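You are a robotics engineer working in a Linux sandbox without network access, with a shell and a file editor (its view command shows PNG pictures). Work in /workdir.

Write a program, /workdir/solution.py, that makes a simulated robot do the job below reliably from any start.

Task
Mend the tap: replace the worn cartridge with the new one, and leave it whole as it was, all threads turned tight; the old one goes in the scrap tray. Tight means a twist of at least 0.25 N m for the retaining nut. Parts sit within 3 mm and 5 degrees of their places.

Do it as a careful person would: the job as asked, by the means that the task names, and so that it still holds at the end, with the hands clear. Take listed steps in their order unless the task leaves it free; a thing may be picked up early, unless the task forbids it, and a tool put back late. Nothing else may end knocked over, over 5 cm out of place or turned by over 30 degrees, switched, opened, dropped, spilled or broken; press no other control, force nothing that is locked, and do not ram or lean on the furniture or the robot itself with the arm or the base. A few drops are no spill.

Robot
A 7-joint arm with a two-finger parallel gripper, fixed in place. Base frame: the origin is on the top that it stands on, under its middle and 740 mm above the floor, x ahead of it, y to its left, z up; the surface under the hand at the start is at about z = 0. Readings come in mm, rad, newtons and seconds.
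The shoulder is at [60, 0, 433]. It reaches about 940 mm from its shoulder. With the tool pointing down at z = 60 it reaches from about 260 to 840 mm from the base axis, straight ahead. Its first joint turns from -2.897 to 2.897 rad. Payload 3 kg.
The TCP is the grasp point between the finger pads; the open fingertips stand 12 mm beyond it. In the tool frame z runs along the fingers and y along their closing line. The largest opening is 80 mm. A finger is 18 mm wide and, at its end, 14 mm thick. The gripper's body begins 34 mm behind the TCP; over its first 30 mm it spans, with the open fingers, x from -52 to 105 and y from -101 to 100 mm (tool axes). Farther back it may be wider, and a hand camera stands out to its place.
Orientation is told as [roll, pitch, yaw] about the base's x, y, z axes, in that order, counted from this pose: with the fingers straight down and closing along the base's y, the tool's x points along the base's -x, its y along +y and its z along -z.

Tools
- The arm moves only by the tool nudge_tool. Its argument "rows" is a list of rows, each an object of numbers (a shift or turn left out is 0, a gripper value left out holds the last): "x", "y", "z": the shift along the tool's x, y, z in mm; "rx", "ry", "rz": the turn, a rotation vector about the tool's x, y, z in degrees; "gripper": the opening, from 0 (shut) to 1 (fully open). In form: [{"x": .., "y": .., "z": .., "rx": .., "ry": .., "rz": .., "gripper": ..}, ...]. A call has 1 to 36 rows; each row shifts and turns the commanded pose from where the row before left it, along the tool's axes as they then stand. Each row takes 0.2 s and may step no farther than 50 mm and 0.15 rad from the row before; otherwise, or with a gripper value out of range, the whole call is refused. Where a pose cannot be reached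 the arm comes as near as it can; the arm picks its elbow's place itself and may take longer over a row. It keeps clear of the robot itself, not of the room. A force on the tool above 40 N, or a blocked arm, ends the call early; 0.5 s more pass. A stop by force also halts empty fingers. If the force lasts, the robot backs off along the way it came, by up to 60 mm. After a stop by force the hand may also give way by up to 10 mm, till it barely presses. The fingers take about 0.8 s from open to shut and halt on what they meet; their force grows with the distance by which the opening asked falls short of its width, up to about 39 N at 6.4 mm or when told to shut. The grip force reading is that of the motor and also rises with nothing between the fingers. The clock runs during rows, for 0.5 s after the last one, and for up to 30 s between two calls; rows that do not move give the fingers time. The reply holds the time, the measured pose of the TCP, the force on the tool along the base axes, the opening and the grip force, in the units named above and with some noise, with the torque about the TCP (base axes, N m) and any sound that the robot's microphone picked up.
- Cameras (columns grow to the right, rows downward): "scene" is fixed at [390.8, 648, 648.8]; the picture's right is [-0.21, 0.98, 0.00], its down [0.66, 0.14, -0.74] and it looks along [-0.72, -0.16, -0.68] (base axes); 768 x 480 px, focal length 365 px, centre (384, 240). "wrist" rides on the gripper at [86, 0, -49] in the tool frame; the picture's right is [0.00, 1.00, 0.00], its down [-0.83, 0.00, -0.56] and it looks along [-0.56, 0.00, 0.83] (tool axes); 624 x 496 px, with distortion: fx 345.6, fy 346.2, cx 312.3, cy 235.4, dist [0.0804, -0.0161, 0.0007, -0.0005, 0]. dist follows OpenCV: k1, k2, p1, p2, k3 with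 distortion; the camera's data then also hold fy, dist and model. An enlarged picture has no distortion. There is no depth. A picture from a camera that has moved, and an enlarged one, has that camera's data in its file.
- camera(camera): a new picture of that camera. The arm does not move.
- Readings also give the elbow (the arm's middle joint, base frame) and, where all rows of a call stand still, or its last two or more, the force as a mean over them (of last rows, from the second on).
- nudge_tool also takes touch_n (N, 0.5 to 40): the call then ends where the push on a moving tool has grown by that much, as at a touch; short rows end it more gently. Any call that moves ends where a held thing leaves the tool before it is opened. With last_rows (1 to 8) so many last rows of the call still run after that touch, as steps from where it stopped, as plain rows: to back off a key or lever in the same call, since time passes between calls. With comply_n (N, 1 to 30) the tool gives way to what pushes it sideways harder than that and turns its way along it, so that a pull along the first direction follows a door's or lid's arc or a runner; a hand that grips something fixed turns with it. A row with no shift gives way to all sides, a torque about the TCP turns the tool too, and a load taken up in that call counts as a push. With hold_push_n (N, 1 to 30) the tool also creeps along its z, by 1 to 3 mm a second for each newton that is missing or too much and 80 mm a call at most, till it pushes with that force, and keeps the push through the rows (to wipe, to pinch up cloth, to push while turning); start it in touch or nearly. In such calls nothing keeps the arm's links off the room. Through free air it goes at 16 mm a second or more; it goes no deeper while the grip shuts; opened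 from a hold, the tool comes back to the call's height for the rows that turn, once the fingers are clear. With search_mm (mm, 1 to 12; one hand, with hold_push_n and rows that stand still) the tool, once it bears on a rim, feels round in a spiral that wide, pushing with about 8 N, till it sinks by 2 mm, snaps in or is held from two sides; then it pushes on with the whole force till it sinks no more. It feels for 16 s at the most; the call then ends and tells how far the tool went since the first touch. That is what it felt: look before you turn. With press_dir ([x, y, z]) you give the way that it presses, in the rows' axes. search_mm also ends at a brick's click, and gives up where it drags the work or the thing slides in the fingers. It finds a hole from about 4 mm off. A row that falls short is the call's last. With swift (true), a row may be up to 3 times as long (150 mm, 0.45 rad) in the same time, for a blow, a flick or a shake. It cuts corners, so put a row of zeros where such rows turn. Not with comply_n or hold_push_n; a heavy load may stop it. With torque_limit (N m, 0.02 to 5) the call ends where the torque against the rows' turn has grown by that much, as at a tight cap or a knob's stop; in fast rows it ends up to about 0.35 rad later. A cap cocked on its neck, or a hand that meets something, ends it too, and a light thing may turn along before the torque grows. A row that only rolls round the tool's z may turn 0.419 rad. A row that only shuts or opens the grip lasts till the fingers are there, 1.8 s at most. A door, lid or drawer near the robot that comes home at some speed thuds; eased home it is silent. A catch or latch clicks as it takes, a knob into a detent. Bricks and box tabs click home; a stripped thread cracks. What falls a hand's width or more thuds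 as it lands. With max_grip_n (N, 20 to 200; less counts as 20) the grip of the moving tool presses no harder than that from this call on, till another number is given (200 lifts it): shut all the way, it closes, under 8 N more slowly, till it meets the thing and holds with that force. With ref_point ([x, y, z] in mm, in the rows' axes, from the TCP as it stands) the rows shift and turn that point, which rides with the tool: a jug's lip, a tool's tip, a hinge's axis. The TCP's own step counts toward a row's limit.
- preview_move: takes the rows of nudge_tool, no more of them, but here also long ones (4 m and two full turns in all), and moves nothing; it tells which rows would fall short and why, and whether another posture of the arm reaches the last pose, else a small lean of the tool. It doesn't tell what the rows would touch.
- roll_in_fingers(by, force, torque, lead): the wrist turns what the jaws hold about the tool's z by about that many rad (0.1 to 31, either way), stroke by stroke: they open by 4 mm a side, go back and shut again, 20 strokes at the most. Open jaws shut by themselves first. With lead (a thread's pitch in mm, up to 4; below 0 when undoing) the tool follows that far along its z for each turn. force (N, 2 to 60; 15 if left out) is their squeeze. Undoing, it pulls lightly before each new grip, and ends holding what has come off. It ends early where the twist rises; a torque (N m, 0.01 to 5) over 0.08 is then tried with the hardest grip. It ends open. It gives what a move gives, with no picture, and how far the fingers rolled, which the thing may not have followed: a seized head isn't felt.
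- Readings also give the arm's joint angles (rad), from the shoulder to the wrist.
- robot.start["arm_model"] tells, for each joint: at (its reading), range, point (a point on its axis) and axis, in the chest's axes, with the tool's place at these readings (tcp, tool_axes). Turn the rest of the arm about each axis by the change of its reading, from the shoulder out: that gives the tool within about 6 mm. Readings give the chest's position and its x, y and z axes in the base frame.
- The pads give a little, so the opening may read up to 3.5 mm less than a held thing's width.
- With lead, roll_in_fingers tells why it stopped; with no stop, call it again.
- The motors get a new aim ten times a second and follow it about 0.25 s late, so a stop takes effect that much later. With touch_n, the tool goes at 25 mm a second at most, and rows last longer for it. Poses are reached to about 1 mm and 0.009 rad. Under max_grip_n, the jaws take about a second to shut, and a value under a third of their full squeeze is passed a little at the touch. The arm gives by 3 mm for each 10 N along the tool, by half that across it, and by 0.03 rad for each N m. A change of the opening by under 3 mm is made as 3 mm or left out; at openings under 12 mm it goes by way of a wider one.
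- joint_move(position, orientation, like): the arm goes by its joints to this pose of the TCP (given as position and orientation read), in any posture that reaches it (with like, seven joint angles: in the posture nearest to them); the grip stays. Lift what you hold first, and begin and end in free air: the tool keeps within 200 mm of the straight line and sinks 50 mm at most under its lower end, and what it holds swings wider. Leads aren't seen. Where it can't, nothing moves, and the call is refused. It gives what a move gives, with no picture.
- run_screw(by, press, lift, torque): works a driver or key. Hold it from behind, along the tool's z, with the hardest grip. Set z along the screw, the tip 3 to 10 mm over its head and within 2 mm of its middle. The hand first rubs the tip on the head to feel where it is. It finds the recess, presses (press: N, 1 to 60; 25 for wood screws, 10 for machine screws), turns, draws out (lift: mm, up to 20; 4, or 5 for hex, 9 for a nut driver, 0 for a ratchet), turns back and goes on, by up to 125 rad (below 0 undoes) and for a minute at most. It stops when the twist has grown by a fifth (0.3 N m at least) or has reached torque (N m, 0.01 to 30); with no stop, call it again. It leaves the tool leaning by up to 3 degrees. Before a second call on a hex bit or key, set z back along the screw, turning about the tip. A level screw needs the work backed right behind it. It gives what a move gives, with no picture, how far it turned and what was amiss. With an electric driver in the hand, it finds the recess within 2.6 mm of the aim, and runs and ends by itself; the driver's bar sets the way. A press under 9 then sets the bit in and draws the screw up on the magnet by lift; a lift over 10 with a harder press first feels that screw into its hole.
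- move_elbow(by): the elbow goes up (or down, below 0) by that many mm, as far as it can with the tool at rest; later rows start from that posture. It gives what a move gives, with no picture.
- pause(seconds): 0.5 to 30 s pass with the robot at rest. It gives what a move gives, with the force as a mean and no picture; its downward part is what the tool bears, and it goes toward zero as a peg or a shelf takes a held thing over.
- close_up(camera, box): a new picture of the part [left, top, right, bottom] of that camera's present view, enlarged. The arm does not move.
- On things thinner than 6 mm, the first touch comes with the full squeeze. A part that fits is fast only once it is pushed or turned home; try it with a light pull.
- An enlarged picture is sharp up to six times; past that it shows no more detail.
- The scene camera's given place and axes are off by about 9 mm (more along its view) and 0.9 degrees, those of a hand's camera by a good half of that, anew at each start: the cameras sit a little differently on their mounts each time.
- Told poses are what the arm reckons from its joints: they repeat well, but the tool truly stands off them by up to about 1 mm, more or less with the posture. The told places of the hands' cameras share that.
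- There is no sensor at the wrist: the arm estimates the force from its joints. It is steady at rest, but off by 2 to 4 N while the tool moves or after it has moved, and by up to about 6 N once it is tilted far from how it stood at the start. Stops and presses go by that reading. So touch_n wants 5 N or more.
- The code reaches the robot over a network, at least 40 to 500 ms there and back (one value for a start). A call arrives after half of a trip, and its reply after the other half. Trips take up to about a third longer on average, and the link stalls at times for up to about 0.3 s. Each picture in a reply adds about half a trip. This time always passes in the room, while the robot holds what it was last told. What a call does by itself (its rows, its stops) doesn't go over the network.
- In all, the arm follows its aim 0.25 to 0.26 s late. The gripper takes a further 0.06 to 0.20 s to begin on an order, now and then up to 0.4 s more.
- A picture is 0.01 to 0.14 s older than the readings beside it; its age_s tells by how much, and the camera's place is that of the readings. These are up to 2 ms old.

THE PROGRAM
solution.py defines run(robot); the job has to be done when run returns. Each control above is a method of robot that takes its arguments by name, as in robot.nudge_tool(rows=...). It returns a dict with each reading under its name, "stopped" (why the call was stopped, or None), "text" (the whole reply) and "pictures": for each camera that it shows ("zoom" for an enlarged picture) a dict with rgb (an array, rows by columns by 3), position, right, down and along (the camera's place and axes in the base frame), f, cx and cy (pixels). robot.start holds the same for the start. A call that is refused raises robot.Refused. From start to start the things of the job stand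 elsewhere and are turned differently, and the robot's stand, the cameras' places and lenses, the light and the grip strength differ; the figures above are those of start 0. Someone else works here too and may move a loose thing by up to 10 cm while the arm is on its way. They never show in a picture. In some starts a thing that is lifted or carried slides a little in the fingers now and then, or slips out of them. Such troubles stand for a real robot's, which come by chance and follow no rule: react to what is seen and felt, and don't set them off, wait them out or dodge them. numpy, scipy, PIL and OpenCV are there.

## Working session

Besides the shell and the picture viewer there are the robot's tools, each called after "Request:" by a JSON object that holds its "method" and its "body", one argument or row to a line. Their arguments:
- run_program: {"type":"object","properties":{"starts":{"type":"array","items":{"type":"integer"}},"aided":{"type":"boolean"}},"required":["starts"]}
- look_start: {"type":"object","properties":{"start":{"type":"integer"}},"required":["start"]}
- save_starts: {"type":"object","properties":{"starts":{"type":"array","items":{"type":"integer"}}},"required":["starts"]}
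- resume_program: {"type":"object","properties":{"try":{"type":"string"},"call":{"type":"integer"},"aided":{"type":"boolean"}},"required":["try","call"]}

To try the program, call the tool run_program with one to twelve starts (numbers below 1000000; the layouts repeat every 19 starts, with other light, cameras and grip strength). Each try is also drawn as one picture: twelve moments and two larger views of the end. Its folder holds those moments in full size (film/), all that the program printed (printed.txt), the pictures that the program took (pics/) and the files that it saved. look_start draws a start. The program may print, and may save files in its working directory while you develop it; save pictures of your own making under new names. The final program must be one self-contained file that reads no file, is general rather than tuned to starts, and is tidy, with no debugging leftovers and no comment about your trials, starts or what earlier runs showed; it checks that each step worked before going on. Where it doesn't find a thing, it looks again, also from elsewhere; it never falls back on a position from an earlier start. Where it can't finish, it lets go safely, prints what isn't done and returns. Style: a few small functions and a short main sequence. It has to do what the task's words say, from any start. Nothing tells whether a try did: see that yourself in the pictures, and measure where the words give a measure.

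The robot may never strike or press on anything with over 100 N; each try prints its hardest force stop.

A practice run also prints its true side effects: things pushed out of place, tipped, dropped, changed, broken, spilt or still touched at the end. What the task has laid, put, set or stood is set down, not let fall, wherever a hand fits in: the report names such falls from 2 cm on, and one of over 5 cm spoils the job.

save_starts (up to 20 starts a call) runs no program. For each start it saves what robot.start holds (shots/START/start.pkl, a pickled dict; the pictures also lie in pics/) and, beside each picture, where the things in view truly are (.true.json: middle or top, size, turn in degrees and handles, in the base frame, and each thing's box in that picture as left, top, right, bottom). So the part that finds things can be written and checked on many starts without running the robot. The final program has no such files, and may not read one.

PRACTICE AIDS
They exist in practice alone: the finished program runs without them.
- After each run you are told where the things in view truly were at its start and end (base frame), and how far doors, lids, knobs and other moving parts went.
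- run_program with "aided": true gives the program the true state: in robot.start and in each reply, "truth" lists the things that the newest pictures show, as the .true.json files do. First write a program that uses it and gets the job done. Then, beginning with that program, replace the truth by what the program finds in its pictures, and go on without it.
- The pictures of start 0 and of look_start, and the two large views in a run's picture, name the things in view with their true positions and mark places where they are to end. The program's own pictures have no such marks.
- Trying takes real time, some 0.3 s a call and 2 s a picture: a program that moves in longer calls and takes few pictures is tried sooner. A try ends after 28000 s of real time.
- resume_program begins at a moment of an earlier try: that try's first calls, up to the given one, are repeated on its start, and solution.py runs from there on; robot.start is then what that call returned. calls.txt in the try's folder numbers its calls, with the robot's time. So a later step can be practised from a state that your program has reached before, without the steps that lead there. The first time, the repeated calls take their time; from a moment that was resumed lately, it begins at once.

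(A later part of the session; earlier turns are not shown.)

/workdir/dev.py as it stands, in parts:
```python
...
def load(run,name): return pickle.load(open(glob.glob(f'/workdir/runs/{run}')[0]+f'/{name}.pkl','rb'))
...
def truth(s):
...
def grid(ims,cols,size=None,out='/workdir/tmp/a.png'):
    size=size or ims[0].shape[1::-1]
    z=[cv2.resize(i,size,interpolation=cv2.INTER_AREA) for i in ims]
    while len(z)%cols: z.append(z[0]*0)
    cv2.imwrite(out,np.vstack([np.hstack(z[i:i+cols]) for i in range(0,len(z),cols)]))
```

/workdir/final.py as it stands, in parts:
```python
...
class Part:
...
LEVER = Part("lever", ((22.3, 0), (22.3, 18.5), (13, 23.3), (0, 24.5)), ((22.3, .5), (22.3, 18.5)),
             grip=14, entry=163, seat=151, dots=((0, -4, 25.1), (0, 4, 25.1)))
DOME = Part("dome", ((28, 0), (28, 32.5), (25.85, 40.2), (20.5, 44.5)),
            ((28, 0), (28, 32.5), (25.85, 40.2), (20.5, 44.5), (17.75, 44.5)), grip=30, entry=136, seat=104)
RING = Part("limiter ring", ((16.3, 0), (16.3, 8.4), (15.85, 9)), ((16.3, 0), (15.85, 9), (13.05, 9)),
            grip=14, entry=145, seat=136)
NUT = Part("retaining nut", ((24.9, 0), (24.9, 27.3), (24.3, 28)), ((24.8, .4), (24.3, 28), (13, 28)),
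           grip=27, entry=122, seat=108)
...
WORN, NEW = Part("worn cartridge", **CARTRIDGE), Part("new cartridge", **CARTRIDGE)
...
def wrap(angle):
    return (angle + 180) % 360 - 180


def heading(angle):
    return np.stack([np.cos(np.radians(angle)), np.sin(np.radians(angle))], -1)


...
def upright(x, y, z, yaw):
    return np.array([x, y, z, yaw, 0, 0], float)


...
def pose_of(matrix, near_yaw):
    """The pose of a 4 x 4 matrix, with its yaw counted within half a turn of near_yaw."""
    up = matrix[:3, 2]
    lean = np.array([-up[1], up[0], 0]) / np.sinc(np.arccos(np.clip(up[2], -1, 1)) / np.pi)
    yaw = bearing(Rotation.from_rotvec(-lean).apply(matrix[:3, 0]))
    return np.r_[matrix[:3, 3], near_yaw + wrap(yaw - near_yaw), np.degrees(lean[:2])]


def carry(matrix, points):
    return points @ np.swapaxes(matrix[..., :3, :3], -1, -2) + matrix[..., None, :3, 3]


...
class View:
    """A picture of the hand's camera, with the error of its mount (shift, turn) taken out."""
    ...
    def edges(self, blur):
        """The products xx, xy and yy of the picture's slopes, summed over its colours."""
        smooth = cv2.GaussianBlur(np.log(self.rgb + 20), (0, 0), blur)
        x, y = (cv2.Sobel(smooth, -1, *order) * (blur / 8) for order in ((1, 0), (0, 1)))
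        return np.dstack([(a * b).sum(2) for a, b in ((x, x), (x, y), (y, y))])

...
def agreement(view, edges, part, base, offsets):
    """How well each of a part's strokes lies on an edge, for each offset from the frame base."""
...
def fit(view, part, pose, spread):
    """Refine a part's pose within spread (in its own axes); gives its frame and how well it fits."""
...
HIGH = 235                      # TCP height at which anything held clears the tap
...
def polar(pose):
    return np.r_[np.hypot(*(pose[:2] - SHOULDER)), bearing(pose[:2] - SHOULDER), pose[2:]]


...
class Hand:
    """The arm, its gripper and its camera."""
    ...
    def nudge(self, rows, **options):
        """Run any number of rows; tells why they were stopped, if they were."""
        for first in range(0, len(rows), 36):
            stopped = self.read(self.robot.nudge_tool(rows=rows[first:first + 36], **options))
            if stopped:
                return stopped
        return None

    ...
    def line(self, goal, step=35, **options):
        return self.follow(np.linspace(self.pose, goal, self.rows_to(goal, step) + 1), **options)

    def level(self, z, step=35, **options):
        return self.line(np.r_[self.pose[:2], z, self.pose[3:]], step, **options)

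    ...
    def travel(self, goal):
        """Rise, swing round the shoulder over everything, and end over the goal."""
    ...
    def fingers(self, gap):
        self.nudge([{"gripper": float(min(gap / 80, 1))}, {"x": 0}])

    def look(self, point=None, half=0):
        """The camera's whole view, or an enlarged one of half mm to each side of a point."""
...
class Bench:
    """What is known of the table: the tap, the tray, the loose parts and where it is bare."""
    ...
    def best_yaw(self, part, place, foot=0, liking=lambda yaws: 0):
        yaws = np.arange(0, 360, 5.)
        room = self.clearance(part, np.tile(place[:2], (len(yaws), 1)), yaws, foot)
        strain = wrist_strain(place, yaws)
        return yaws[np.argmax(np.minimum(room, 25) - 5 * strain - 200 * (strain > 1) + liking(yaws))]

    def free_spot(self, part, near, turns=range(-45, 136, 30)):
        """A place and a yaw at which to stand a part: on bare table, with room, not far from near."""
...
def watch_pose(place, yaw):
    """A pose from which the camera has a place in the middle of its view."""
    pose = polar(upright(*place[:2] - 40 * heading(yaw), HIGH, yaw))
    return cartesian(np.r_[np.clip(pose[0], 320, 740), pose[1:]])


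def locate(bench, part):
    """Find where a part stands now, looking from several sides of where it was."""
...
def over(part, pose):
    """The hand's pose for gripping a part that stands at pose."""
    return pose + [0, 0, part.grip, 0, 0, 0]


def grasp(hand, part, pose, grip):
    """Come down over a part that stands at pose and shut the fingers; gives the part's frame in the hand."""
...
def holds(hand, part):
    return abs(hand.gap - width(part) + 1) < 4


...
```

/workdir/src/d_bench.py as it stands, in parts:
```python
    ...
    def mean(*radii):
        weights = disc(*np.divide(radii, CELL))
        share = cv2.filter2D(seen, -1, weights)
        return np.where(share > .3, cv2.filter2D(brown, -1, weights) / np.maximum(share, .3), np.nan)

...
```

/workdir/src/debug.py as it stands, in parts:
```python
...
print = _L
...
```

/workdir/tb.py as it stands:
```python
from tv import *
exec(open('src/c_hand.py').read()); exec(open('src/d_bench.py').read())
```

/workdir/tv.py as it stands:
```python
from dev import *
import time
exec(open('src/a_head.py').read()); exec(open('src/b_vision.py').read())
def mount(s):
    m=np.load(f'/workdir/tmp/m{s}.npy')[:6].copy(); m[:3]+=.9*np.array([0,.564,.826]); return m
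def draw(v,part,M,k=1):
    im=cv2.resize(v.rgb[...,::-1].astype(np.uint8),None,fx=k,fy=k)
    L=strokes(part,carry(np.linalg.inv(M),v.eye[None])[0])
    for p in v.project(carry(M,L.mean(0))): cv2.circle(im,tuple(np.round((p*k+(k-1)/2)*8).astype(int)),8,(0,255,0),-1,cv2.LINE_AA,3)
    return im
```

```bash
cd /workdir; cat >> tb.py <<'E'
def pic(run,n):
    P=pickle.load(open(f'/workdir/runs/{run}/p{n}.pkl','rb')); P['rgb']=cv2.imdecode(P['rgb'],1)
    H=np.eye(4); H[:3,:3]=Rotation.from_euler('xyz',P['ori']).as_matrix(); H[:3,3]=P['tcp']; P['H']=H
    return View(P,P['mount'])
def pics(run,where=None):
    import re
    for n in sorted(int(re.findall(r'p(\d+)\.pkl',f)[0]) for f in glob.glob(f'/workdir/runs/{run}/p*.pkl')):
        v=pic(run,n)
        if where is None or where in v.picture['stack']: yield n,v
PARTS={p.name:p for p in(LEVER,DOME,RING,NUT,WORN,NEW)}
def true(v,name=None):
    T=[t for t in v.picture['truth'] or [] if (name or v.picture['part']) in t['name'] and 'centre' in t]
    return T[0] if T else None
E
cat > t5.py <<'E'
from tb import *
for r in ('021_start19','021_start21','021_start26','021_start28'):
    print(r); line=''
    for n,v in pics(r,'measure_held'):
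        t=true(v); P=v.picture
        if t: line+=' %d %s %s t%d;'%(n,P['part'][:3],carry(np.linalg.inv(P['H']),np.array([t['centre']]))[0].round().astype(int),t['tilt'])
    print(line)
ims=[]
for r,ns in(('021_start21',(175,179,183,185)),('021_start28',(165,170))):
    for n in ns: ims.append(pic(r,n).rgb[...,::-1].astype(np.uint8))
grid(ims,3,(624,496))
E
python3 t5.py; grep -A22 "> insert" runs/021_start19/log.txt | cut -c1-200;  grep "new cartridge (" runs/021_start{19,26}/log.txt
```

```text
021_start19
 39 lev [32 -1  1] t0; 42 lev [32 -1  1] t0; 44 lev [31  0  2] t0; 56 dom [-1  0 -9] t0; 59 dom [-1  0 -8] t0; 61 dom [-1  0 -8] t0; 73 lim [ -2   0 -10] t0; 76 lim [ -2   0 -10] t0; 78 lim [ -1   0 -10] t0; 91 ret [  0   0 -14] t0; 137 ret [  1   0 -15] t0; 141 ret [  1   1 -15] t0; 155 wor [-1 -1 -7] t0; 158 wor [-1 -1 -7] t0; 162 wor [-1 -2 -7] t1; 181 new [-2  0 -6] t0; 183 new [-1  0 -7] t0; 187 new [ -1   0 -12] t0; 193 new [ -1   1 -12] t2; 202 new [ -1   0 -11] t1; 211 new [ -1   0 -10] t4; 219 new [-1  0 -9] t3;
021_start21
 38 lev [31  1  1] t0; 41 lev [31  0  2] t0; 44 lev [31  0  1] t0; 58 dom [ 2  0 -8] t0; 61 dom [ 2 -1 -8] t0; 65 dom [ 1 -1 -8] t0; 79 lim [ 1 -1 -9] t0; 82 lim [ 1  0 -9] t0; 86 lim [ 0  0 -9] t0; 99 ret [  0   1 -13] t0; 145 ret [  0  -1 -13] t1; 149 ret [  0   0 -13] t1; 161 wor [ 2 -1 -6] t0; 164 wor [ 2 -1 -6] t0; 167 wor [ 2 -1 -6] t0; 183 new [ 1 -1 -7] t0; 185 new [ 0  1 -6] t0;
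021_start26
 40 lev [30  0  2] t0; 43 lev [29  0  2] t0; 45 lev [29  0  2] t1; 58 dom [ 1  0 -9] t0; 61 dom [ 1  0 -8] t0; 63 dom [ 1 -1 -9] t0; 75 lim [ 1  0 -9] t0; 78 lim [  0   0 -10] t0; 80 lim [  0   1 -10] t0; 92 ret [ -1   0 -13] t0; 138 ret [  0   0 -13] t0; 141 ret [  0   0 -13] t0; 154 wor [ 1 -1 -7] t0; 157 wor [ 1 -1 -8] t0; 161 wor [ 1 -2 -6] t0; 179 new [ 0 -1 -7] t0; 181 new [ 0 -1 -7] t0; 183 new [ 0 -1 -7] t0; 192 new [ 1 -1 -7] t0; 201 new [ 0 -1 -8] t1; 210 new [ 1 -1 -8] t0; 220 new [ 0 -1 -8] t1;
021_start28
 37 lev [32  1  1] t0; 40 lev [32  0  1] t0; 42 lev [31  0  1] t0; 54 dom [ 0  0 -8] t0; 57 dom [ 0 -1 -8] t0; 59 dom [ 0  0 -8] t0; 71 lim [  1   0 -10] t0; 74 lim [  0   0 -10] t0; 76 lim [  0   1 -10] t1; 88 ret [  2  -1 -13] t0; 134 ret [  1   0 -13] t1; 138 ret [  1   0 -12] t0; 152 wor [ 0 -2 -7] t1; 155 wor [-1 -3 -7] t1; 158 wor [ 0 -1 -7] t1;
 324.0  > insert(new cartridge, M[   0.48    0.    -43.2  -162.65   -0.      0.29])
 326.8   #184 move_e0 {'by': 150} [ -6.  545.6 234.1 205.1  -0.1   0.3] F [1.2, 0.9, 0.1] Tz 0.06 gap 33.5 q3 2.7  {'out of reach, approached ': 'row 1'}
 329.2   #185 nudge_7  [113.  360.2 235.1 162.5   0.1   0.1] F [1.6, 0.6, -0.7] Tz 0.03 gap 33.3 q3 2.3  
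 330.4   #186 move_e0 {'by': 150} [112.9 360.8 235.1 162.5   0.    0.1] F [1.4, 0.8, -0.5] Tz 0.01 gap 33.3 q3 2.3  {'out of reach, approached ': 'row 1'}
 330.4   > measure_held(new cartridge, M[   0.48    0.    -43.2  -162.65   -0.      0.29])
 330.4    #187 pic | cartridge [114.0, 360.0, 223.0] y84 t0 z186.0
 330.4    < fit(pic187, new cartridge, [112.36 360.97 191.9   -0.1   -0.05  -0.16], (2, 2, 2, 0, 0, 0)) = (M[108.47 362.45 186.88  -0.1   -0.05  -0.16], 1.84)
 330.4   < measure_held = M[   0.48    0.    -43.2  -162.65   -0.      0.29]
 332.5   #188 nudge_1  [114.5 361.3 218.  162.6   0.4   0.7] F [0.8, -0.5, -1.0] Tz -0.02 gap 33.3 q3 2.2  
 333.7   #189 nudge_2  [114.8 360.4 170.  163.1   0.    0.2] F [-0.6, 0.3, -1.9] Tz -0.06 gap 33.3 q3 2.4  
 334.7   #190 nudge_1  [113.8 361.  163.4 162.6   0.1   0.2] F [1.9, 0.0, -1.2] Tz 0.15 gap 33.3 q3 2.5  
 336.2   #191 nudge_26 {'touch_n': 5} [113.5 361.7 162.  162.8  -0.2   0.2] F [1.7, 0.1, -0.6] Tz 0.18 gap 33.3 q3 2.5 stopped in row 3: the force on the tool changed by as much as was asked; the comm
 336.2   new cartridge (0, 0) 26.798440256779287
 337.7   #192 nudge_3  [113.5 360.7 233.3 162.6  -0.    0.1] F [-0.8, 1.7, 0.0] Tz -0.05 gap 33.3 q3 2.1  
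 337.7   > measure_held(new cartridge, M[   0.48    0.    -43.2  -162.65   -0.      0.29])
 337.7    #193 pic | cartridge [114.0, 360.0, 221.0] y84 t2 z183.0
 337.7    < fit(pic193, new cartridge, [112.94 360.83 190.1   -0.04  -0.11  -0.15], (2, 2, 2, 0, 0, 0)) = (M[109.69 362.3  185.68  -0.04  -0.11  -0.15], 1.75)
 337.7   < measure_held = M[   0.48    0.    -43.2  -162.65   -0.      0.29]
 339.8   #194 nudge_1  [114.7 361.5 217.8 162.5   0.    0.1] F [-0.5, 0.3, -0.9] Tz -0.02 gap 33.3 q3 2.0  
 341.2   #195 nudge_2  [114.8 360.4 170.4 162.7   0.2   0.2] F [0.4, 0.9, 0.3] Tz -0.07 gap 33.3 q3 2.3  
 342.2   #196 nudge_1  [114.7 361.6 164.6 162.7  -0.1   0.6] F [-0.6, -1.7, 5.8] Tz -0.05 gap 33.3 q3 2.4  
 343.3   #197 nudge_1  [114.5 361.2 164.2 162.9   0.1   0.3] F [-4.4, 0.0, 8.9] Tz 0.06 gap 33.3 q3 2.4  
 344.3   #198 nudge_1  [114.6 361.3 161.9 163.1  -0.    0.3] F [-5.1, -0.3, 4.1] Tz 0.07 gap 33.3 q3 2.4  
runs/021_start19/log.txt: 336.2   new cartridge (0, 0) 26.798440256779287
runs/021_start19/log.txt: 346.7   new cartridge (1, 0) 27.299999999999983
runs/021_start19/log.txt: 357.7   new cartridge (-1, 0) 27.203231686130067
runs/021_start19/log.txt: 367.4   new cartridge (0, 1) 27.801831859619085
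runs/021_start19/log.txt: 375.2   new cartridge (0, -1) 26.098880967369112
runs/021_start26/log.txt: 305.2   new cartridge (0, 0) 24.09918582293217
runs/021_start26/log.txt: 314.4   new cartridge (1, 0) 25.499752113915775
runs/021_start26/log.txt: 324.0   new cartridge (-1, 0) 25.203386285431762
runs/021_start26/log.txt: 334.2   new cartridge (0, 1) 25.500514154074637
runs/021_start26/log.txt: 344.7   new cartridge (0, -1) 25.300208869774423
```

View /workdir/tmp/a.png

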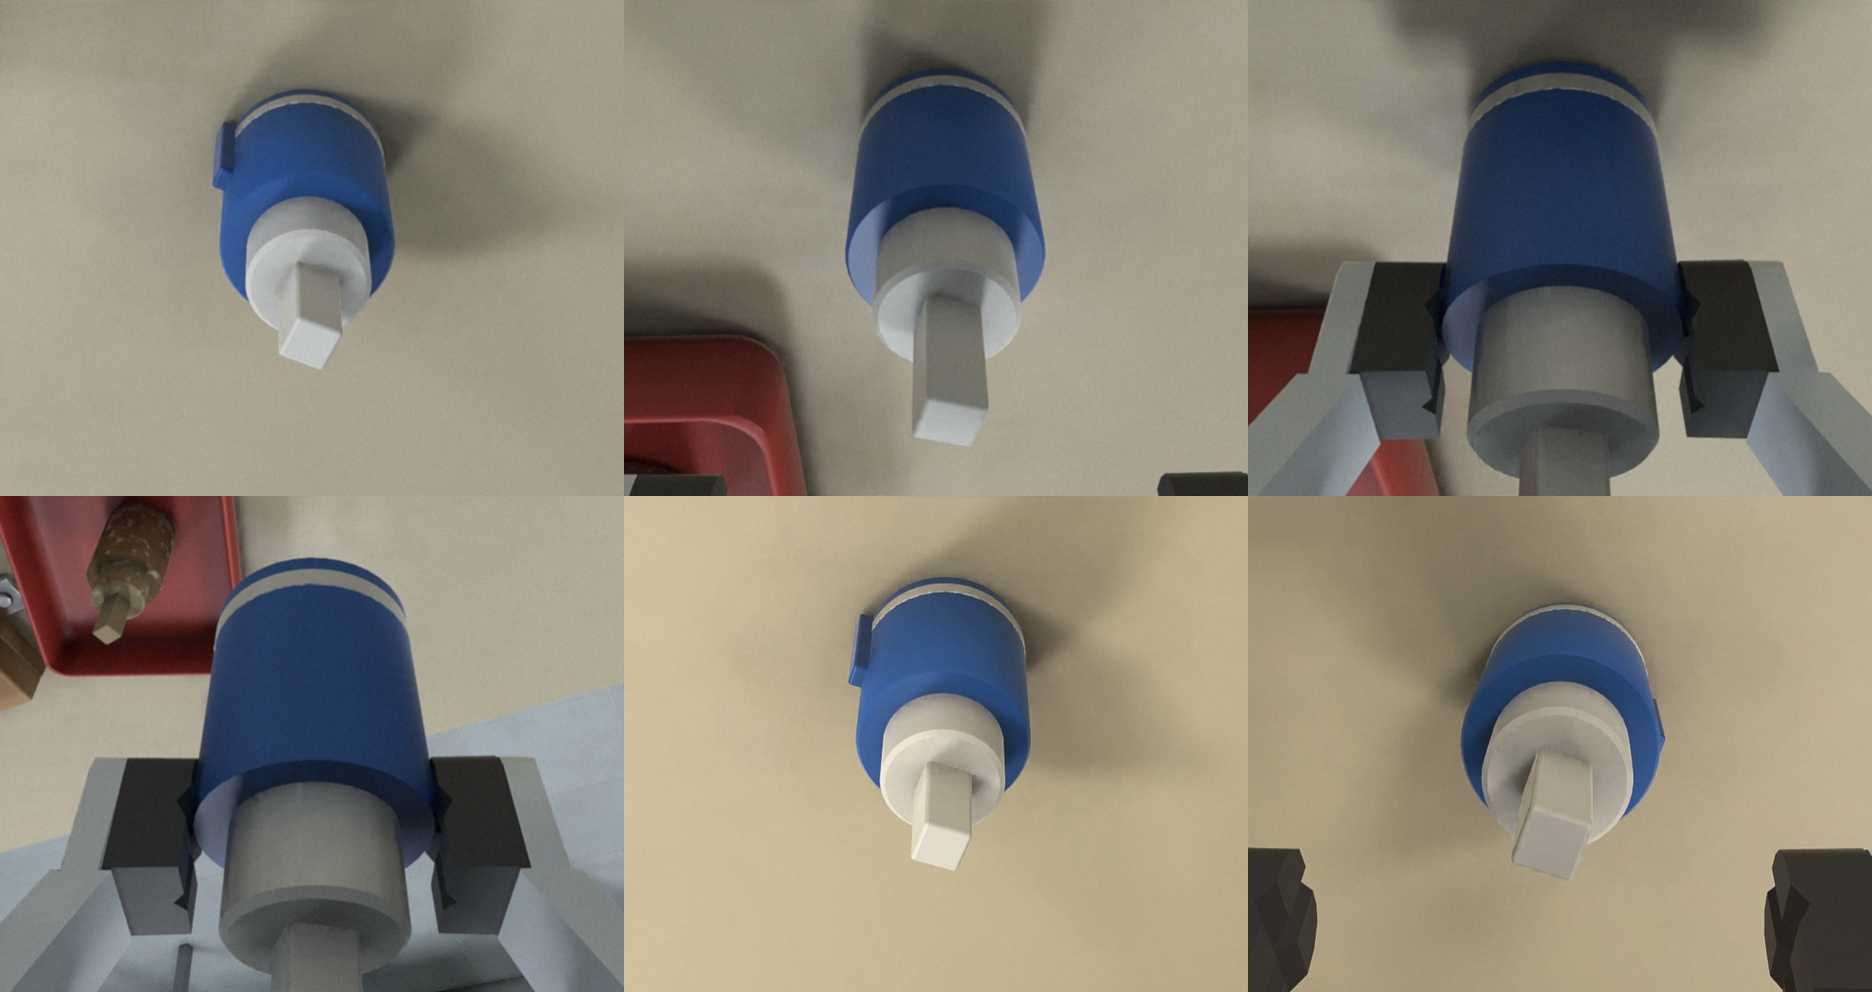

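```bash
cd /workdir
grep -A28 "> insert" runs/021_start26/log.txt | grep nudge | cut -c1-150; awk '/#/ && /q3/ {for(i=1;i<=NF;i++) if($i=="q3") printf "%s ", $(i+1)}' runs/021_start19/log.txt; echo
cat > t6.py <<'E'
from tb import *
import copy
data=[]
for s in STARTS:
    for n in('n0','n1'):
        try: P=ds(s,n)
        except: continue
        t=truth(s)['new cartridge']; v=View(P,mount(s)); yaw=t['yaw']-90
        p=upright(*(np.array(t['centre'][:2])-1.5*heading(yaw)),0,yaw)
        M,q=fit(v,NEW,p,[4,4,0,0,0,0]); data.append((v,v.edges(1.),M))
for r in('021_start19','021_start21','021_start26','021_start28'):
    for n,v in pics(r,'grasp'):
        if v.picture['part']=='new cartridge':
            import json
            s=int(r[9:])%19; t=truth(s)['new cartridge']; yaw=t['yaw']-90
            M,q=fit(v,NEW,upright(*(np.array(t['centre'][:2])-1.5*heading(yaw)),0,yaw),[4,4,0,0,0,0]); data.append((v,v.edges(1.),M))
def mk(x):
    return Part('c',((x[0],0),(x[0],x[1]),(x[2],x[1]+.01),(x[2],x[3])),((x[0],0),(x[0],x[4]),(x[0],x[5]),(x[12],x[1]),(x[2],x[1]),(x[13],x[3])),43.5,117,92,(((-x[6],-x[6],x[3]),(x[6],x[6],x[7])),((17,-x[8],x[11]),(x[9],x[8],x[10]))))
def sc(x,D=None): 
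    p=mk(x); return np.mean([agreement(v,e,p,M,np.zeros((1,6))).mean() for v,e,M in data])
x=np.array([17.5,41,12,53,3,6,4.5,74,2.5,20.5,22,0,17.4,12]); rng=[.3,1.5,.5,1.5,1.5,1.5,.6,1.5,.8,1,4,2,.6,1.2]
for it in range(2):
    for i in range(len(x)):
        c=x[i]+np.linspace(-1,1,11)*rng[i]/(1+2*it); r=[sc(np.r_[x[:i],k,x[i+1:]]) for k in c]; x[i]=c[np.argmax(r)]
    print(x,max(r))
    data=[(v,e,fit(v,mk(x),pose_of(M,0),[1,1,0,0,0,0])[0]) for v,e,M in data]
ims=[draw(v,mk(x),M) for v,e,M in data[-4:]+data[:2]]
grid(ims,3,(624,496))
E
time python3 t6.py
```

```text
 296.9   #182 nudge_4  [370.9 137.3 234.7 -71.7  -0.3   0.3] F [0.9, 0.7, 0.3] Tz -0.11 gap 33.7 q3 0.2  
 298.7   #184 nudge_1  [370.3 138.7 218.5 -71.6  -0.2  -0.2] F [-1.0, -0.2, 2.0] Tz 0.28 gap 33.7 q3 0.2  
 299.8   #185 nudge_2  [370.9 138.  170.4 -71.9  -0.5  -0.1] F [-0.1, -2.8, 1.0] Tz 0.14 gap 33.7 q3 0.2  
 300.7   #186 nudge_1  [369.5 137.5 163.6 -71.9  -0.5  -0.1] F [0.2, -3.3, 1.6] Tz 0.11 gap 33.7 q3 0.1  
 301.6   #187 nudge_1  [370.8 139.  163.7 -71.9  -0.7  -0. ] F [-0.4, -3.3, 1.4] Tz 0.03 gap 33.7 q3 0.1  
 302.5   #188 nudge_1  [370.2 137.7 163.  -71.4  -0.4   0.4] F [-0.9, -1.7, 1.3] Tz 0.03 gap 33.7 q3 0.2  
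 303.4   #189 nudge_1  [369.9 137.9 163.7 -72.   -0.2  -0.1] F [-1.0, -1.6, 0.5] Tz -0.05 gap 33.7 q3 0.2  
 305.2   #190 nudge_26 {'touch_n': 5} [370.3 137.7 159.6 -72.   -0.2  -0.1] F [-1.1, -0.5, 1.8] Tz 0.14 gap 33.7 q3 0.1 stopped in row 5: the force on
 306.5   #191 nudge_3  [370.2 138.1 233.2 -71.9  -0.2   0.1] F [-0.2, 0.1, 1.2] Tz -0.04 gap 33.5 q3 0.2  
 308.3   #193 nudge_1  [372.  138.2 218.7 -72.   -0.7  -0. ] F [-0.7, -0.5, -0.4] Tz 0.12 gap 33.5 q3 0.2  
 309.4   #194 nudge_2  [371.6 138.5 170.8 -71.4  -0.2  -0.1] F [1.4, -1.3, 2.0] Tz 0.23 gap 33.5 q3 0.2  
 310.3   #195 nudge_1  [370.1 137.3 163.1 -71.8  -0.3  -0.1] F [0.8, -1.3, 1.0] Tz 0.23 gap 33.5 q3 0.2  
 311.2   #196 nudge_1  [371.8 138.1 163.6 -71.9  -0.8   0.3] F [-0.1, -0.7, 1.3] Tz 0.05 gap 33.5 q3 0.2  
 312.1   #197 nudge_1  [371.9 138.5 163.4 -71.9  -0.2  -0.1] F [-0.8, -1.8, 0.7] Tz 0.04 gap 33.5 q3 0.2  
 313.0   #198 nudge_1  [370.9 138.1 163.2 -71.9  -0.3   0. ] F [-0.1, -0.7, 1.0] Tz 0.05 gap 33.5 q3 0.2  
 314.4   #199 nudge_26 {'touch_n': 5} [370.7 137.9 161.  -71.9  -0.3   0. ] F [0.2, -0.3, 0.2] Tz 0.09 gap 33.5 q3 0.2 stopped in row 4: the force on 
 315.9   #200 nudge_3  [370.3 138.9 233.4 -71.7  -0.7   0.2] F [-1.6, -0.6, 0.1] Tz -0.09 gap 33.5 q3 0.2  
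-0.1 -0.2 -0.2 -0.2 -0.1 -0.1 -0.1 -0.3 -0.3 -0.3 -0.5 -0.5 -0.5 -0.5 -0.1 0.1 -0.2 -0.2 -0.1 -0.1 -0.1 -0.1 -0.1 -0.1 -0.2 0.0 -0.0 -0.0 -0.0 -0.0 -0.0 0.1 0.1 0.0 0.0 0.0 0.0 0.0 -0.1 -0.1 -0.1 -0.1 -0.1 -0.1 0.1 0.0 0.0 0.0 0.0 0.0 0.0 -0.3 0.2 0.2 0.2 -0.4 -0.4 -0.4 0.2 0.1 0.0 0.0 0.1 0.6 0.6 0.1 0.1 0.1 0.6 0.6 0.1 0.1 0.1 0.6 0.6 0.1 0.1 0.1 0.6 0.6 0.1 0.1 0.1 0.6 0.6 0.1 0.1 0.1 0.6 0.6 0.1 0.1 0.1 0.7 0.7 0.1 0.1 0.1 0.7 0.7 0.7 0.7 0.1 0.1 0.1 0.7 0.7 1.9 2.1 2.2 2.7 2.6 2.5 2.5 2.1 2.1 2.8 2.4 2.4 2.4 2.7 2.7 2.7 2.5 2.0 2.2 2.4 2.7 2.5 2.5 2.5 2.3 2.7 2.3 2.6 2.6 2.6 2.5 2.7 2.6 2.6 2.6 2.6 2.2 2.7 2.3 2.3 2.2 2.4 2.5 2.5 2.1 2.0 2.3 2.4 2.4 2.4 2.4 2.4 2.0 1.9 2.3 2.4 2.4 2.4 2.4 2.4 2.0 1.9 2.4 2.4 2.4 2.4 2.5 2.0 2.0 2.3 2.4 2.4 2.0 
[17.32 39.5  12.1  52.7   2.4   6.9   4.26 73.7   2.34 20.1  22.8   0.4  17.16 12.  ] 3.981052736541274
[17.42 39.   12.13 52.3   2.1   6.7   4.34 73.6   2.39 20.23 22.53  0.27 17.28 12.08] 3.970463313213884
real	1m23.081s
user	1m22.776s
sys	0m1.447s
```

View /workdir/tmp/a.png

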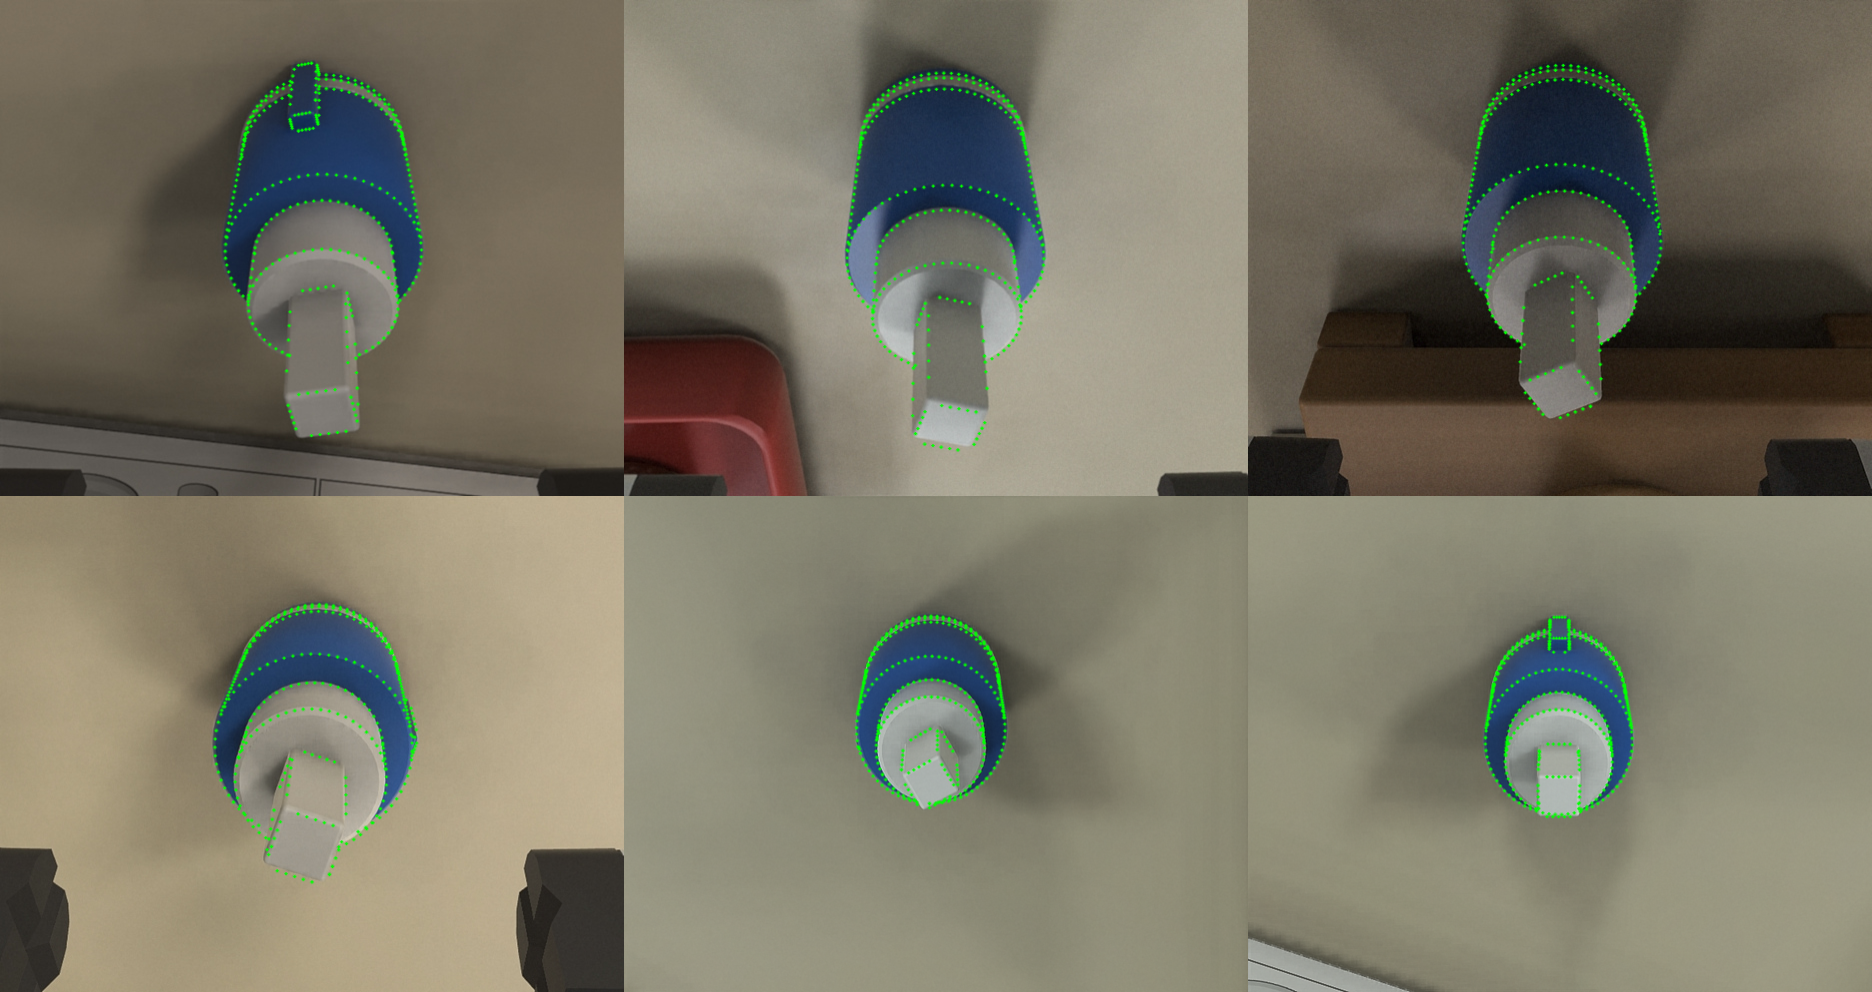

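```bash
cd /workdir; cat > x1.py <<'E'
def job(robot):
    hand = Hand(robot); bench = Bench(hand)
    d = polar(bench.tap)[1]
    hand.travel(upright(*bench.tap[:2], 290, d + 45))
    print("ZERO")
    for i in range(5): hand.nudge([{"x": 0}])
    print("STEPS")
    for k in ("x", "y"):
        for v in (.4, .4, .4, .4, -.4, -.4, -.4, -.4): hand.nudge([{k: v}, {"x": 0}])
    print("DOWN")
    for i in range(8): hand.nudge([{"z": 1.3}] * 2)
    print("DOWNFAST")
    for i in range(4): hand.nudge([{"z": 10}])
    print("END")
    T = {t["name"]: t for t in robot.start["truth"] if "centre" in t}
    pose = locate(bench, NEW); NEW.grip = 41.5
    if polar(pose)[0] > 755:
        direction = polar(pose)[1]; grip = np.r_[over(NEW, pose)[:3], direction + 180, 25 * heading(direction - 90)]
    else:
        grip = over(NEW, upright(*pose[:3], bench.best_yaw(NEW, pose, liking=lambda yaws: -.08 * abs(wrap(yaws + 180 - pose[3])))))
    held = grasp(hand, NEW, pose, grip)
    def inhand(): hand.look(hand.pose[:3] - [0, 0, 15], 40); return holds(hand, NEW)
    inhand(); a = np.r_[grip[:2], HIGH, hand.pose[3:]]
    spot = bench.free_spot(NEW, bench.tap); b = np.r_[spot[:2], HIGH, hand.pose[3:]]
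    for z in (80, 150, HIGH):
        if hand.level(z) or not inhand(): break
    else:
        for i in range(8):
            if hand.line(a if i % 2 else b) or not inhand(): break
    if not holds(hand, NEW):
        print("DROPPED"); here = hand.pose.copy(); hand.fingers(80)
        for turn in (0, 90, 170):
            hand.travel(watch_pose(here, polar(here)[1] + turn)); r = hand.look()
            for t in r.picture.get("truth") or []: pass
            hand.look(np.r_[here[:2], 20], 125)
run = job
E
cat final.py x1.py src/debug.py > solution.py; python3 -m py_compile solution.py
```

```text
(no output)
```

Request:
{"method": "run_program", "body": {
  "starts": [19,21,28,40,41,42,43,44,46,48,49,50],
  "aided": true
}}

```text
start 19: the program ran to its end; ended at 132 s after 98 calls; force stops 0; side effects: tap cartridge is still touched; picture: runs/022_start19/film.png
truly, at the start (base frame, mm): new cartridge middle [-4.0, 545.0, 37.0], turned 126.0 degrees; cover dome middle [114.0, 360.0, 126.0], turned 90.0 degrees; mixer lever middle [144.0, 360.0, 167.0], turned 90.0 degrees; scrap tray top [80.0, 736.0, 4.0], turned -31.0 degrees
truly, at the end (base frame, mm): new cartridge middle [-4.0, 545.0, 229.0], turned 126.0 degrees; cover dome middle [114.0, 360.0, 126.0], turned 90.0 degrees; mixer lever middle [144.0, 360.0, 167.0], turned 90.0 degrees; scrap tray top [80.0, 736.0, 4.0], turned -31.0 degrees; tap leaflet middle [-213.0, 575.0, 133.0], turned 105.0 degrees; scrap tray middle [80.0, 736.0, 14.0], turned -31.0 degrees
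returned

start 21: the program ran to its end; ended at 149 s after 97 calls; force stops 0; side effects: tap cartridge is still touched; picture: runs/022_start21/film.png
truly, at the start (base frame, mm): new cartridge middle [668.0, -182.0, 37.0], turned -41.0 degrees; cover dome middle [360.0, -264.0, 126.0], turned 0.0 degrees; mixer lever middle [360.0, -294.0, 167.0], turned 0.0 degrees; scrap tray top [529.0, -261.0, 4.0], turned -114.0 degrees
truly, at the end (base frame, mm): new cartridge middle [667.0, -181.0, 229.0], turned -40.0 degrees; cover dome middle [360.0, -264.0, 126.0], turned 0.0 degrees; mixer lever middle [360.0, -294.0, 167.0], turned 0.0 degrees; worn cartridge middle [360.0, -265.0, 129.0], turned 0.0 degrees; scrap tray top [529.0, -261.0, 4.0], turned -114.0 degrees; scrap tray middle [529.0, -261.0, 14.0], turned -114.0 degrees; tap leaflet middle [471.0, 104.0, 133.0], turned 2.0 degrees
returned

start 28: the program ran to its end; ended at 124 s after 89 calls; force stops 0; side effects: none; picture: runs/022_start28/film.png
truly, at the start (base frame, mm): new cartridge middle [689.0, 513.0, 37.0], turned 20.0 degrees; cover dome middle [371.0, 209.0, 126.0], turned 45.0 degrees; mixer lever middle [392.0, 188.0, 167.0], turned 45.0 degrees; scrap tray top [440.0, 451.0, 4.0], turned -107.0 degrees; scrap tray middle [440.0, 451.0, 14.0], turned -107.0 degrees
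truly, at the end (base frame, mm): new cartridge middle [677.0, 523.0, 37.0], turned 35.0 degrees; cover dome middle [371.0, 209.0, 126.0], turned 45.0 degrees; mixer lever middle [392.0, 188.0, 167.0], turned 45.0 degrees; scrap tray top [440.0, 451.0, 4.0], turned -107.0 degrees; scrap tray middle [440.0, 451.0, 14.0], turned -107.0 degrees
returned

start 40: the program ran to its end; ended at 119 s after 90 calls; force stops 0; side effects: none; picture: runs/022_start40/film.png
truly, at the start (base frame, mm): new cartridge middle [668.0, -182.0, 37.0], turned -41.0 degrees; cover dome middle [360.0, -264.0, 126.0], turned 0.0 degrees; mixer lever middle [360.0, -294.0, 167.0], turned 0.0 degrees; scrap tray top [529.0, -261.0, 4.0], turned -114.0 degrees; tap leaflet middle [471.0, 104.0, 133.0], turned 2.0 degrees; scrap tray middle [529.0, -261.0, 14.0], turned -114.0 degrees
truly, at the end (base frame, mm): new cartridge middle [670.0, -180.0, 37.0], turned -40.0 degrees; cover dome middle [360.0, -264.0, 126.0], turned 0.0 degrees; mixer lever middle [360.0, -294.0, 167.0], turned 0.0 degrees; scrap tray top [529.0, -261.0, 4.0], turned -114.0 degrees; scrap tray middle [529.0, -261.0, 14.0], turned -114.0 degrees; tap leaflet middle [471.0, 104.0, 133.0], turned 2.0 degrees
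returned

start 41: the program ran to its end; ended at 134 s after 98 calls; force stops 0; side effects: tap cartridge is still touched; picture: runs/022_start41/film.png
truly, at the start (base frame, mm): new cartridge middle [280.0, 224.0, 37.0], turned -50.0 degrees; cover dome middle [443.0, 462.0, 126.0], turned -135.0 degrees; mixer lever middle [421.0, 484.0, 167.0], turned -135.0 degrees; scrap tray top [436.0, 302.0, 4.0], turned -154.0 degrees; scrap tray middle [436.0, 302.0, 14.0], turned -154.0 degrees; tap leaflet middle [512.0, 46.0, 133.0], turned -143.0 degrees
truly, at the end (base frame, mm): new cartridge middle [279.0, 223.0, 230.0], turned -51.0 degrees; cover dome middle [443.0, 462.0, 126.0], turned -135.0 degrees; mixer lever middle [421.0, 484.0, 167.0], turned -135.0 degrees; scrap tray top [436.0, 302.0, 4.0], turned -154.0 degrees; scrap tray middle [436.0, 302.0, 14.0], turned -154.0 degrees; tap leaflet middle [512.0, 46.0, 133.0], turned -143.0 degrees
returned

start 42: the program ran to its end; ended at 120 s after 102 calls; force stops 0; side effects: tap cartridge is still touched; picture: runs/022_start42/film.png
truly, at the start (base frame, mm): new cartridge middle [685.0, -54.0, 37.0], turned 170.0 degrees; cover dome middle [410.0, -164.0, 126.0], turned 0.0 degrees; mixer lever middle [410.0, -194.0, 167.0], turned 0.0 degrees; scrap tray top [535.0, -66.0, 4.0], turned 123.0 degrees
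truly, at the end (base frame, mm): new cartridge middle [686.0, -53.0, 231.0], turned 170.0 degrees; cover dome middle [410.0, -164.0, 126.0], turned 0.0 degrees; mixer lever middle [410.0, -194.0, 167.0], turned 0.0 degrees; scrap tray top [535.0, -66.0, 4.0], turned 123.0 degrees; scrap tray middle [535.0, -66.0, 14.0], turned 123.0 degrees; tap leaflet middle [520.0, 184.0, 133.0], turned 4.0 degrees
returned

start 43: the program ran to its end; ended at 112 s after 99 calls; force stops 0; side effects: tap cartridge is still touched; picture: runs/022_start43/film.png
truly, at the start (base frame, mm): new cartridge middle [663.0, -261.0, 37.0], turned -60.0 degrees; cover dome middle [410.0, -214.0, 126.0], turned 0.0 degrees; mixer lever middle [410.0, -244.0, 167.0], turned 0.0 degrees; scrap tray top [604.0, -131.0, 4.0], turned -18.0 degrees; tap leaflet middle [540.0, 125.0, 133.0], turned -4.0 degrees; scrap tray middle [604.0, -131.0, 14.0], turned -18.0 degrees
truly, at the end (base frame, mm): new cartridge middle [663.0, -262.0, 231.0], turned -60.0 degrees; cover dome middle [410.0, -214.0, 126.0], turned 0.0 degrees; mixer lever middle [410.0, -244.0, 167.0], turned 0.0 degrees; scrap tray top [604.0, -131.0, 4.0], turned -18.0 degrees; scrap tray middle [604.0, -131.0, 14.0], turned -18.0 degrees; tap leaflet middle [540.0, 125.0, 133.0], turned -4.0 degrees
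returned

start 44: the program ran to its end; ended at 108 s after 99 calls; force stops 0; side effects: tap cartridge is still touched; picture: runs/022_start44/film.png
truly, at the start (base frame, mm): new cartridge middle [347.0, 372.0, 37.0], turned 140.0 degrees; cover dome middle [335.0, 174.0, 126.0], turned 45.0 degrees; mixer lever middle [356.0, 153.0, 167.0], turned 45.0 degrees; scrap tray top [469.0, 302.0, 4.0], turned -158.0 degrees; scrap tray middle [469.0, 302.0, 14.0], turned -158.0 degrees
truly, at the end (base frame, mm): new cartridge middle [348.0, 374.0, 230.0], turned 140.0 degrees; tap leaflet middle [167.0, 477.0, 133.0], turned 52.0 degrees; scrap tray middle [469.0, 302.0, 14.0], turned -158.0 degrees
returned

start 46: the program ran to its end; ended at 113 s after 101 calls; force stops 0; side effects: tap cartridge is still touched; picture: runs/022_start46/film.png
truly, at the start (base frame, mm): new cartridge middle [534.0, -346.0, 37.0], turned -114.0 degrees; cover dome middle [410.0, -264.0, 126.0], turned 0.0 degrees; mixer lever middle [410.0, -294.0, 167.0], turned 0.0 degrees; scrap tray top [534.0, -151.0, 4.0], turned 121.0 degrees; scrap tray middle [534.0, -151.0, 14.0], turned 121.0 degrees
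truly, at the end (base frame, mm): new cartridge middle [536.0, -345.0, 230.0], turned -118.0 degrees; cover dome middle [410.0, -264.0, 126.0], turned 0.0 degrees; mixer lever middle [410.0, -294.0, 167.0], turned 0.0 degrees; scrap tray top [534.0, -151.0, 4.0], turned 121.0 degrees; scrap tray middle [534.0, -151.0, 14.0], turned 121.0 degrees
returned

start 48: the program ran to its end; ended at 161 s after 113 calls; force stops 0; side effects: tap cartridge is still touched; picture: runs/022_start48/film.png
truly, at the start (base frame, mm): new cartridge middle [293.0, -473.0, 37.0], turned 16.0 degrees; cover dome middle [209.0, -300.0, 126.0], turned -45.0 degrees; mixer lever middle [188.0, -321.0, 167.0], turned -45.0 degrees; scrap tray top [475.0, -407.0, 4.0], turned -129.0 degrees
truly, at the end (base frame, mm): new cartridge middle [294.0, -472.0, 230.0], turned 16.0 degrees; cover dome middle [209.0, -300.0, 126.0], turned -45.0 degrees; mixer lever middle [188.0, -321.0, 167.0], turned -45.0 degrees; scrap tray top [475.0, -407.0, 4.0], turned -129.0 degrees; scrap tray middle [475.0, -407.0, 14.0], turned -129.0 degrees; tap leaflet middle [474.0, -109.0, 133.0], turned -50.0 degrees
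returned

start 49: the program ran to its end; ended at 130 s after 104 calls; force stops 0; side effects: tap cartridge is still touched; picture: runs/022_start49/film.png
truly, at the start (base frame, mm): new cartridge middle [556.0, 563.0, 37.0], turned -137.0 degrees; cover dome middle [335.0, 245.0, 126.0], turned 45.0 degrees; mixer lever middle [356.0, 224.0, 167.0], turned 45.0 degrees; scrap tray top [457.0, 439.0, 4.0], turned 57.0 degrees; tap leaflet middle [175.0, 545.0, 133.0], turned 46.0 degrees
truly, at the end (base frame, mm): new cartridge middle [556.0, 564.0, 231.0], turned -137.0 degrees; cover dome middle [335.0, 245.0, 126.0], turned 45.0 degrees; mixer lever middle [356.0, 224.0, 167.0], turned 45.0 degrees; scrap tray middle [457.0, 439.0, 14.0], turned 57.0 degrees; tap leaflet middle [175.0, 545.0, 133.0], turned 46.0 degrees
returned

start 50: the program ran to its end; ended at 115 s after 101 calls; force stops 0; side effects: tap cartridge is still touched; picture: runs/022_start50/film.png
truly, at the start (base frame, mm): new cartridge middle [659.0, 259.0, 37.0], turned -52.0 degrees; cover dome middle [406.0, 103.0, 126.0], turned 45.0 degrees; mixer lever middle [427.0, 82.0, 167.0], turned 45.0 degrees; scrap tray top [409.0, 283.0, 4.0], turned 11.0 degrees; scrap tray middle [409.0, 283.0, 14.0], turned 11.0 degrees; tap leaflet middle [305.0, 522.0, 133.0], turned 45.0 degrees
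truly, at the end (base frame, mm): new cartridge middle [659.0, 260.0, 231.0], turned -52.0 degrees; cover dome middle [406.0, 103.0, 126.0], turned 45.0 degrees; mixer lever middle [427.0, 82.0, 167.0], turned 45.0 degrees; scrap tray top [409.0, 283.0, 4.0], turned 11.0 degrees; scrap tray middle [409.0, 283.0, 14.0], turned 11.0 degrees
returned
```

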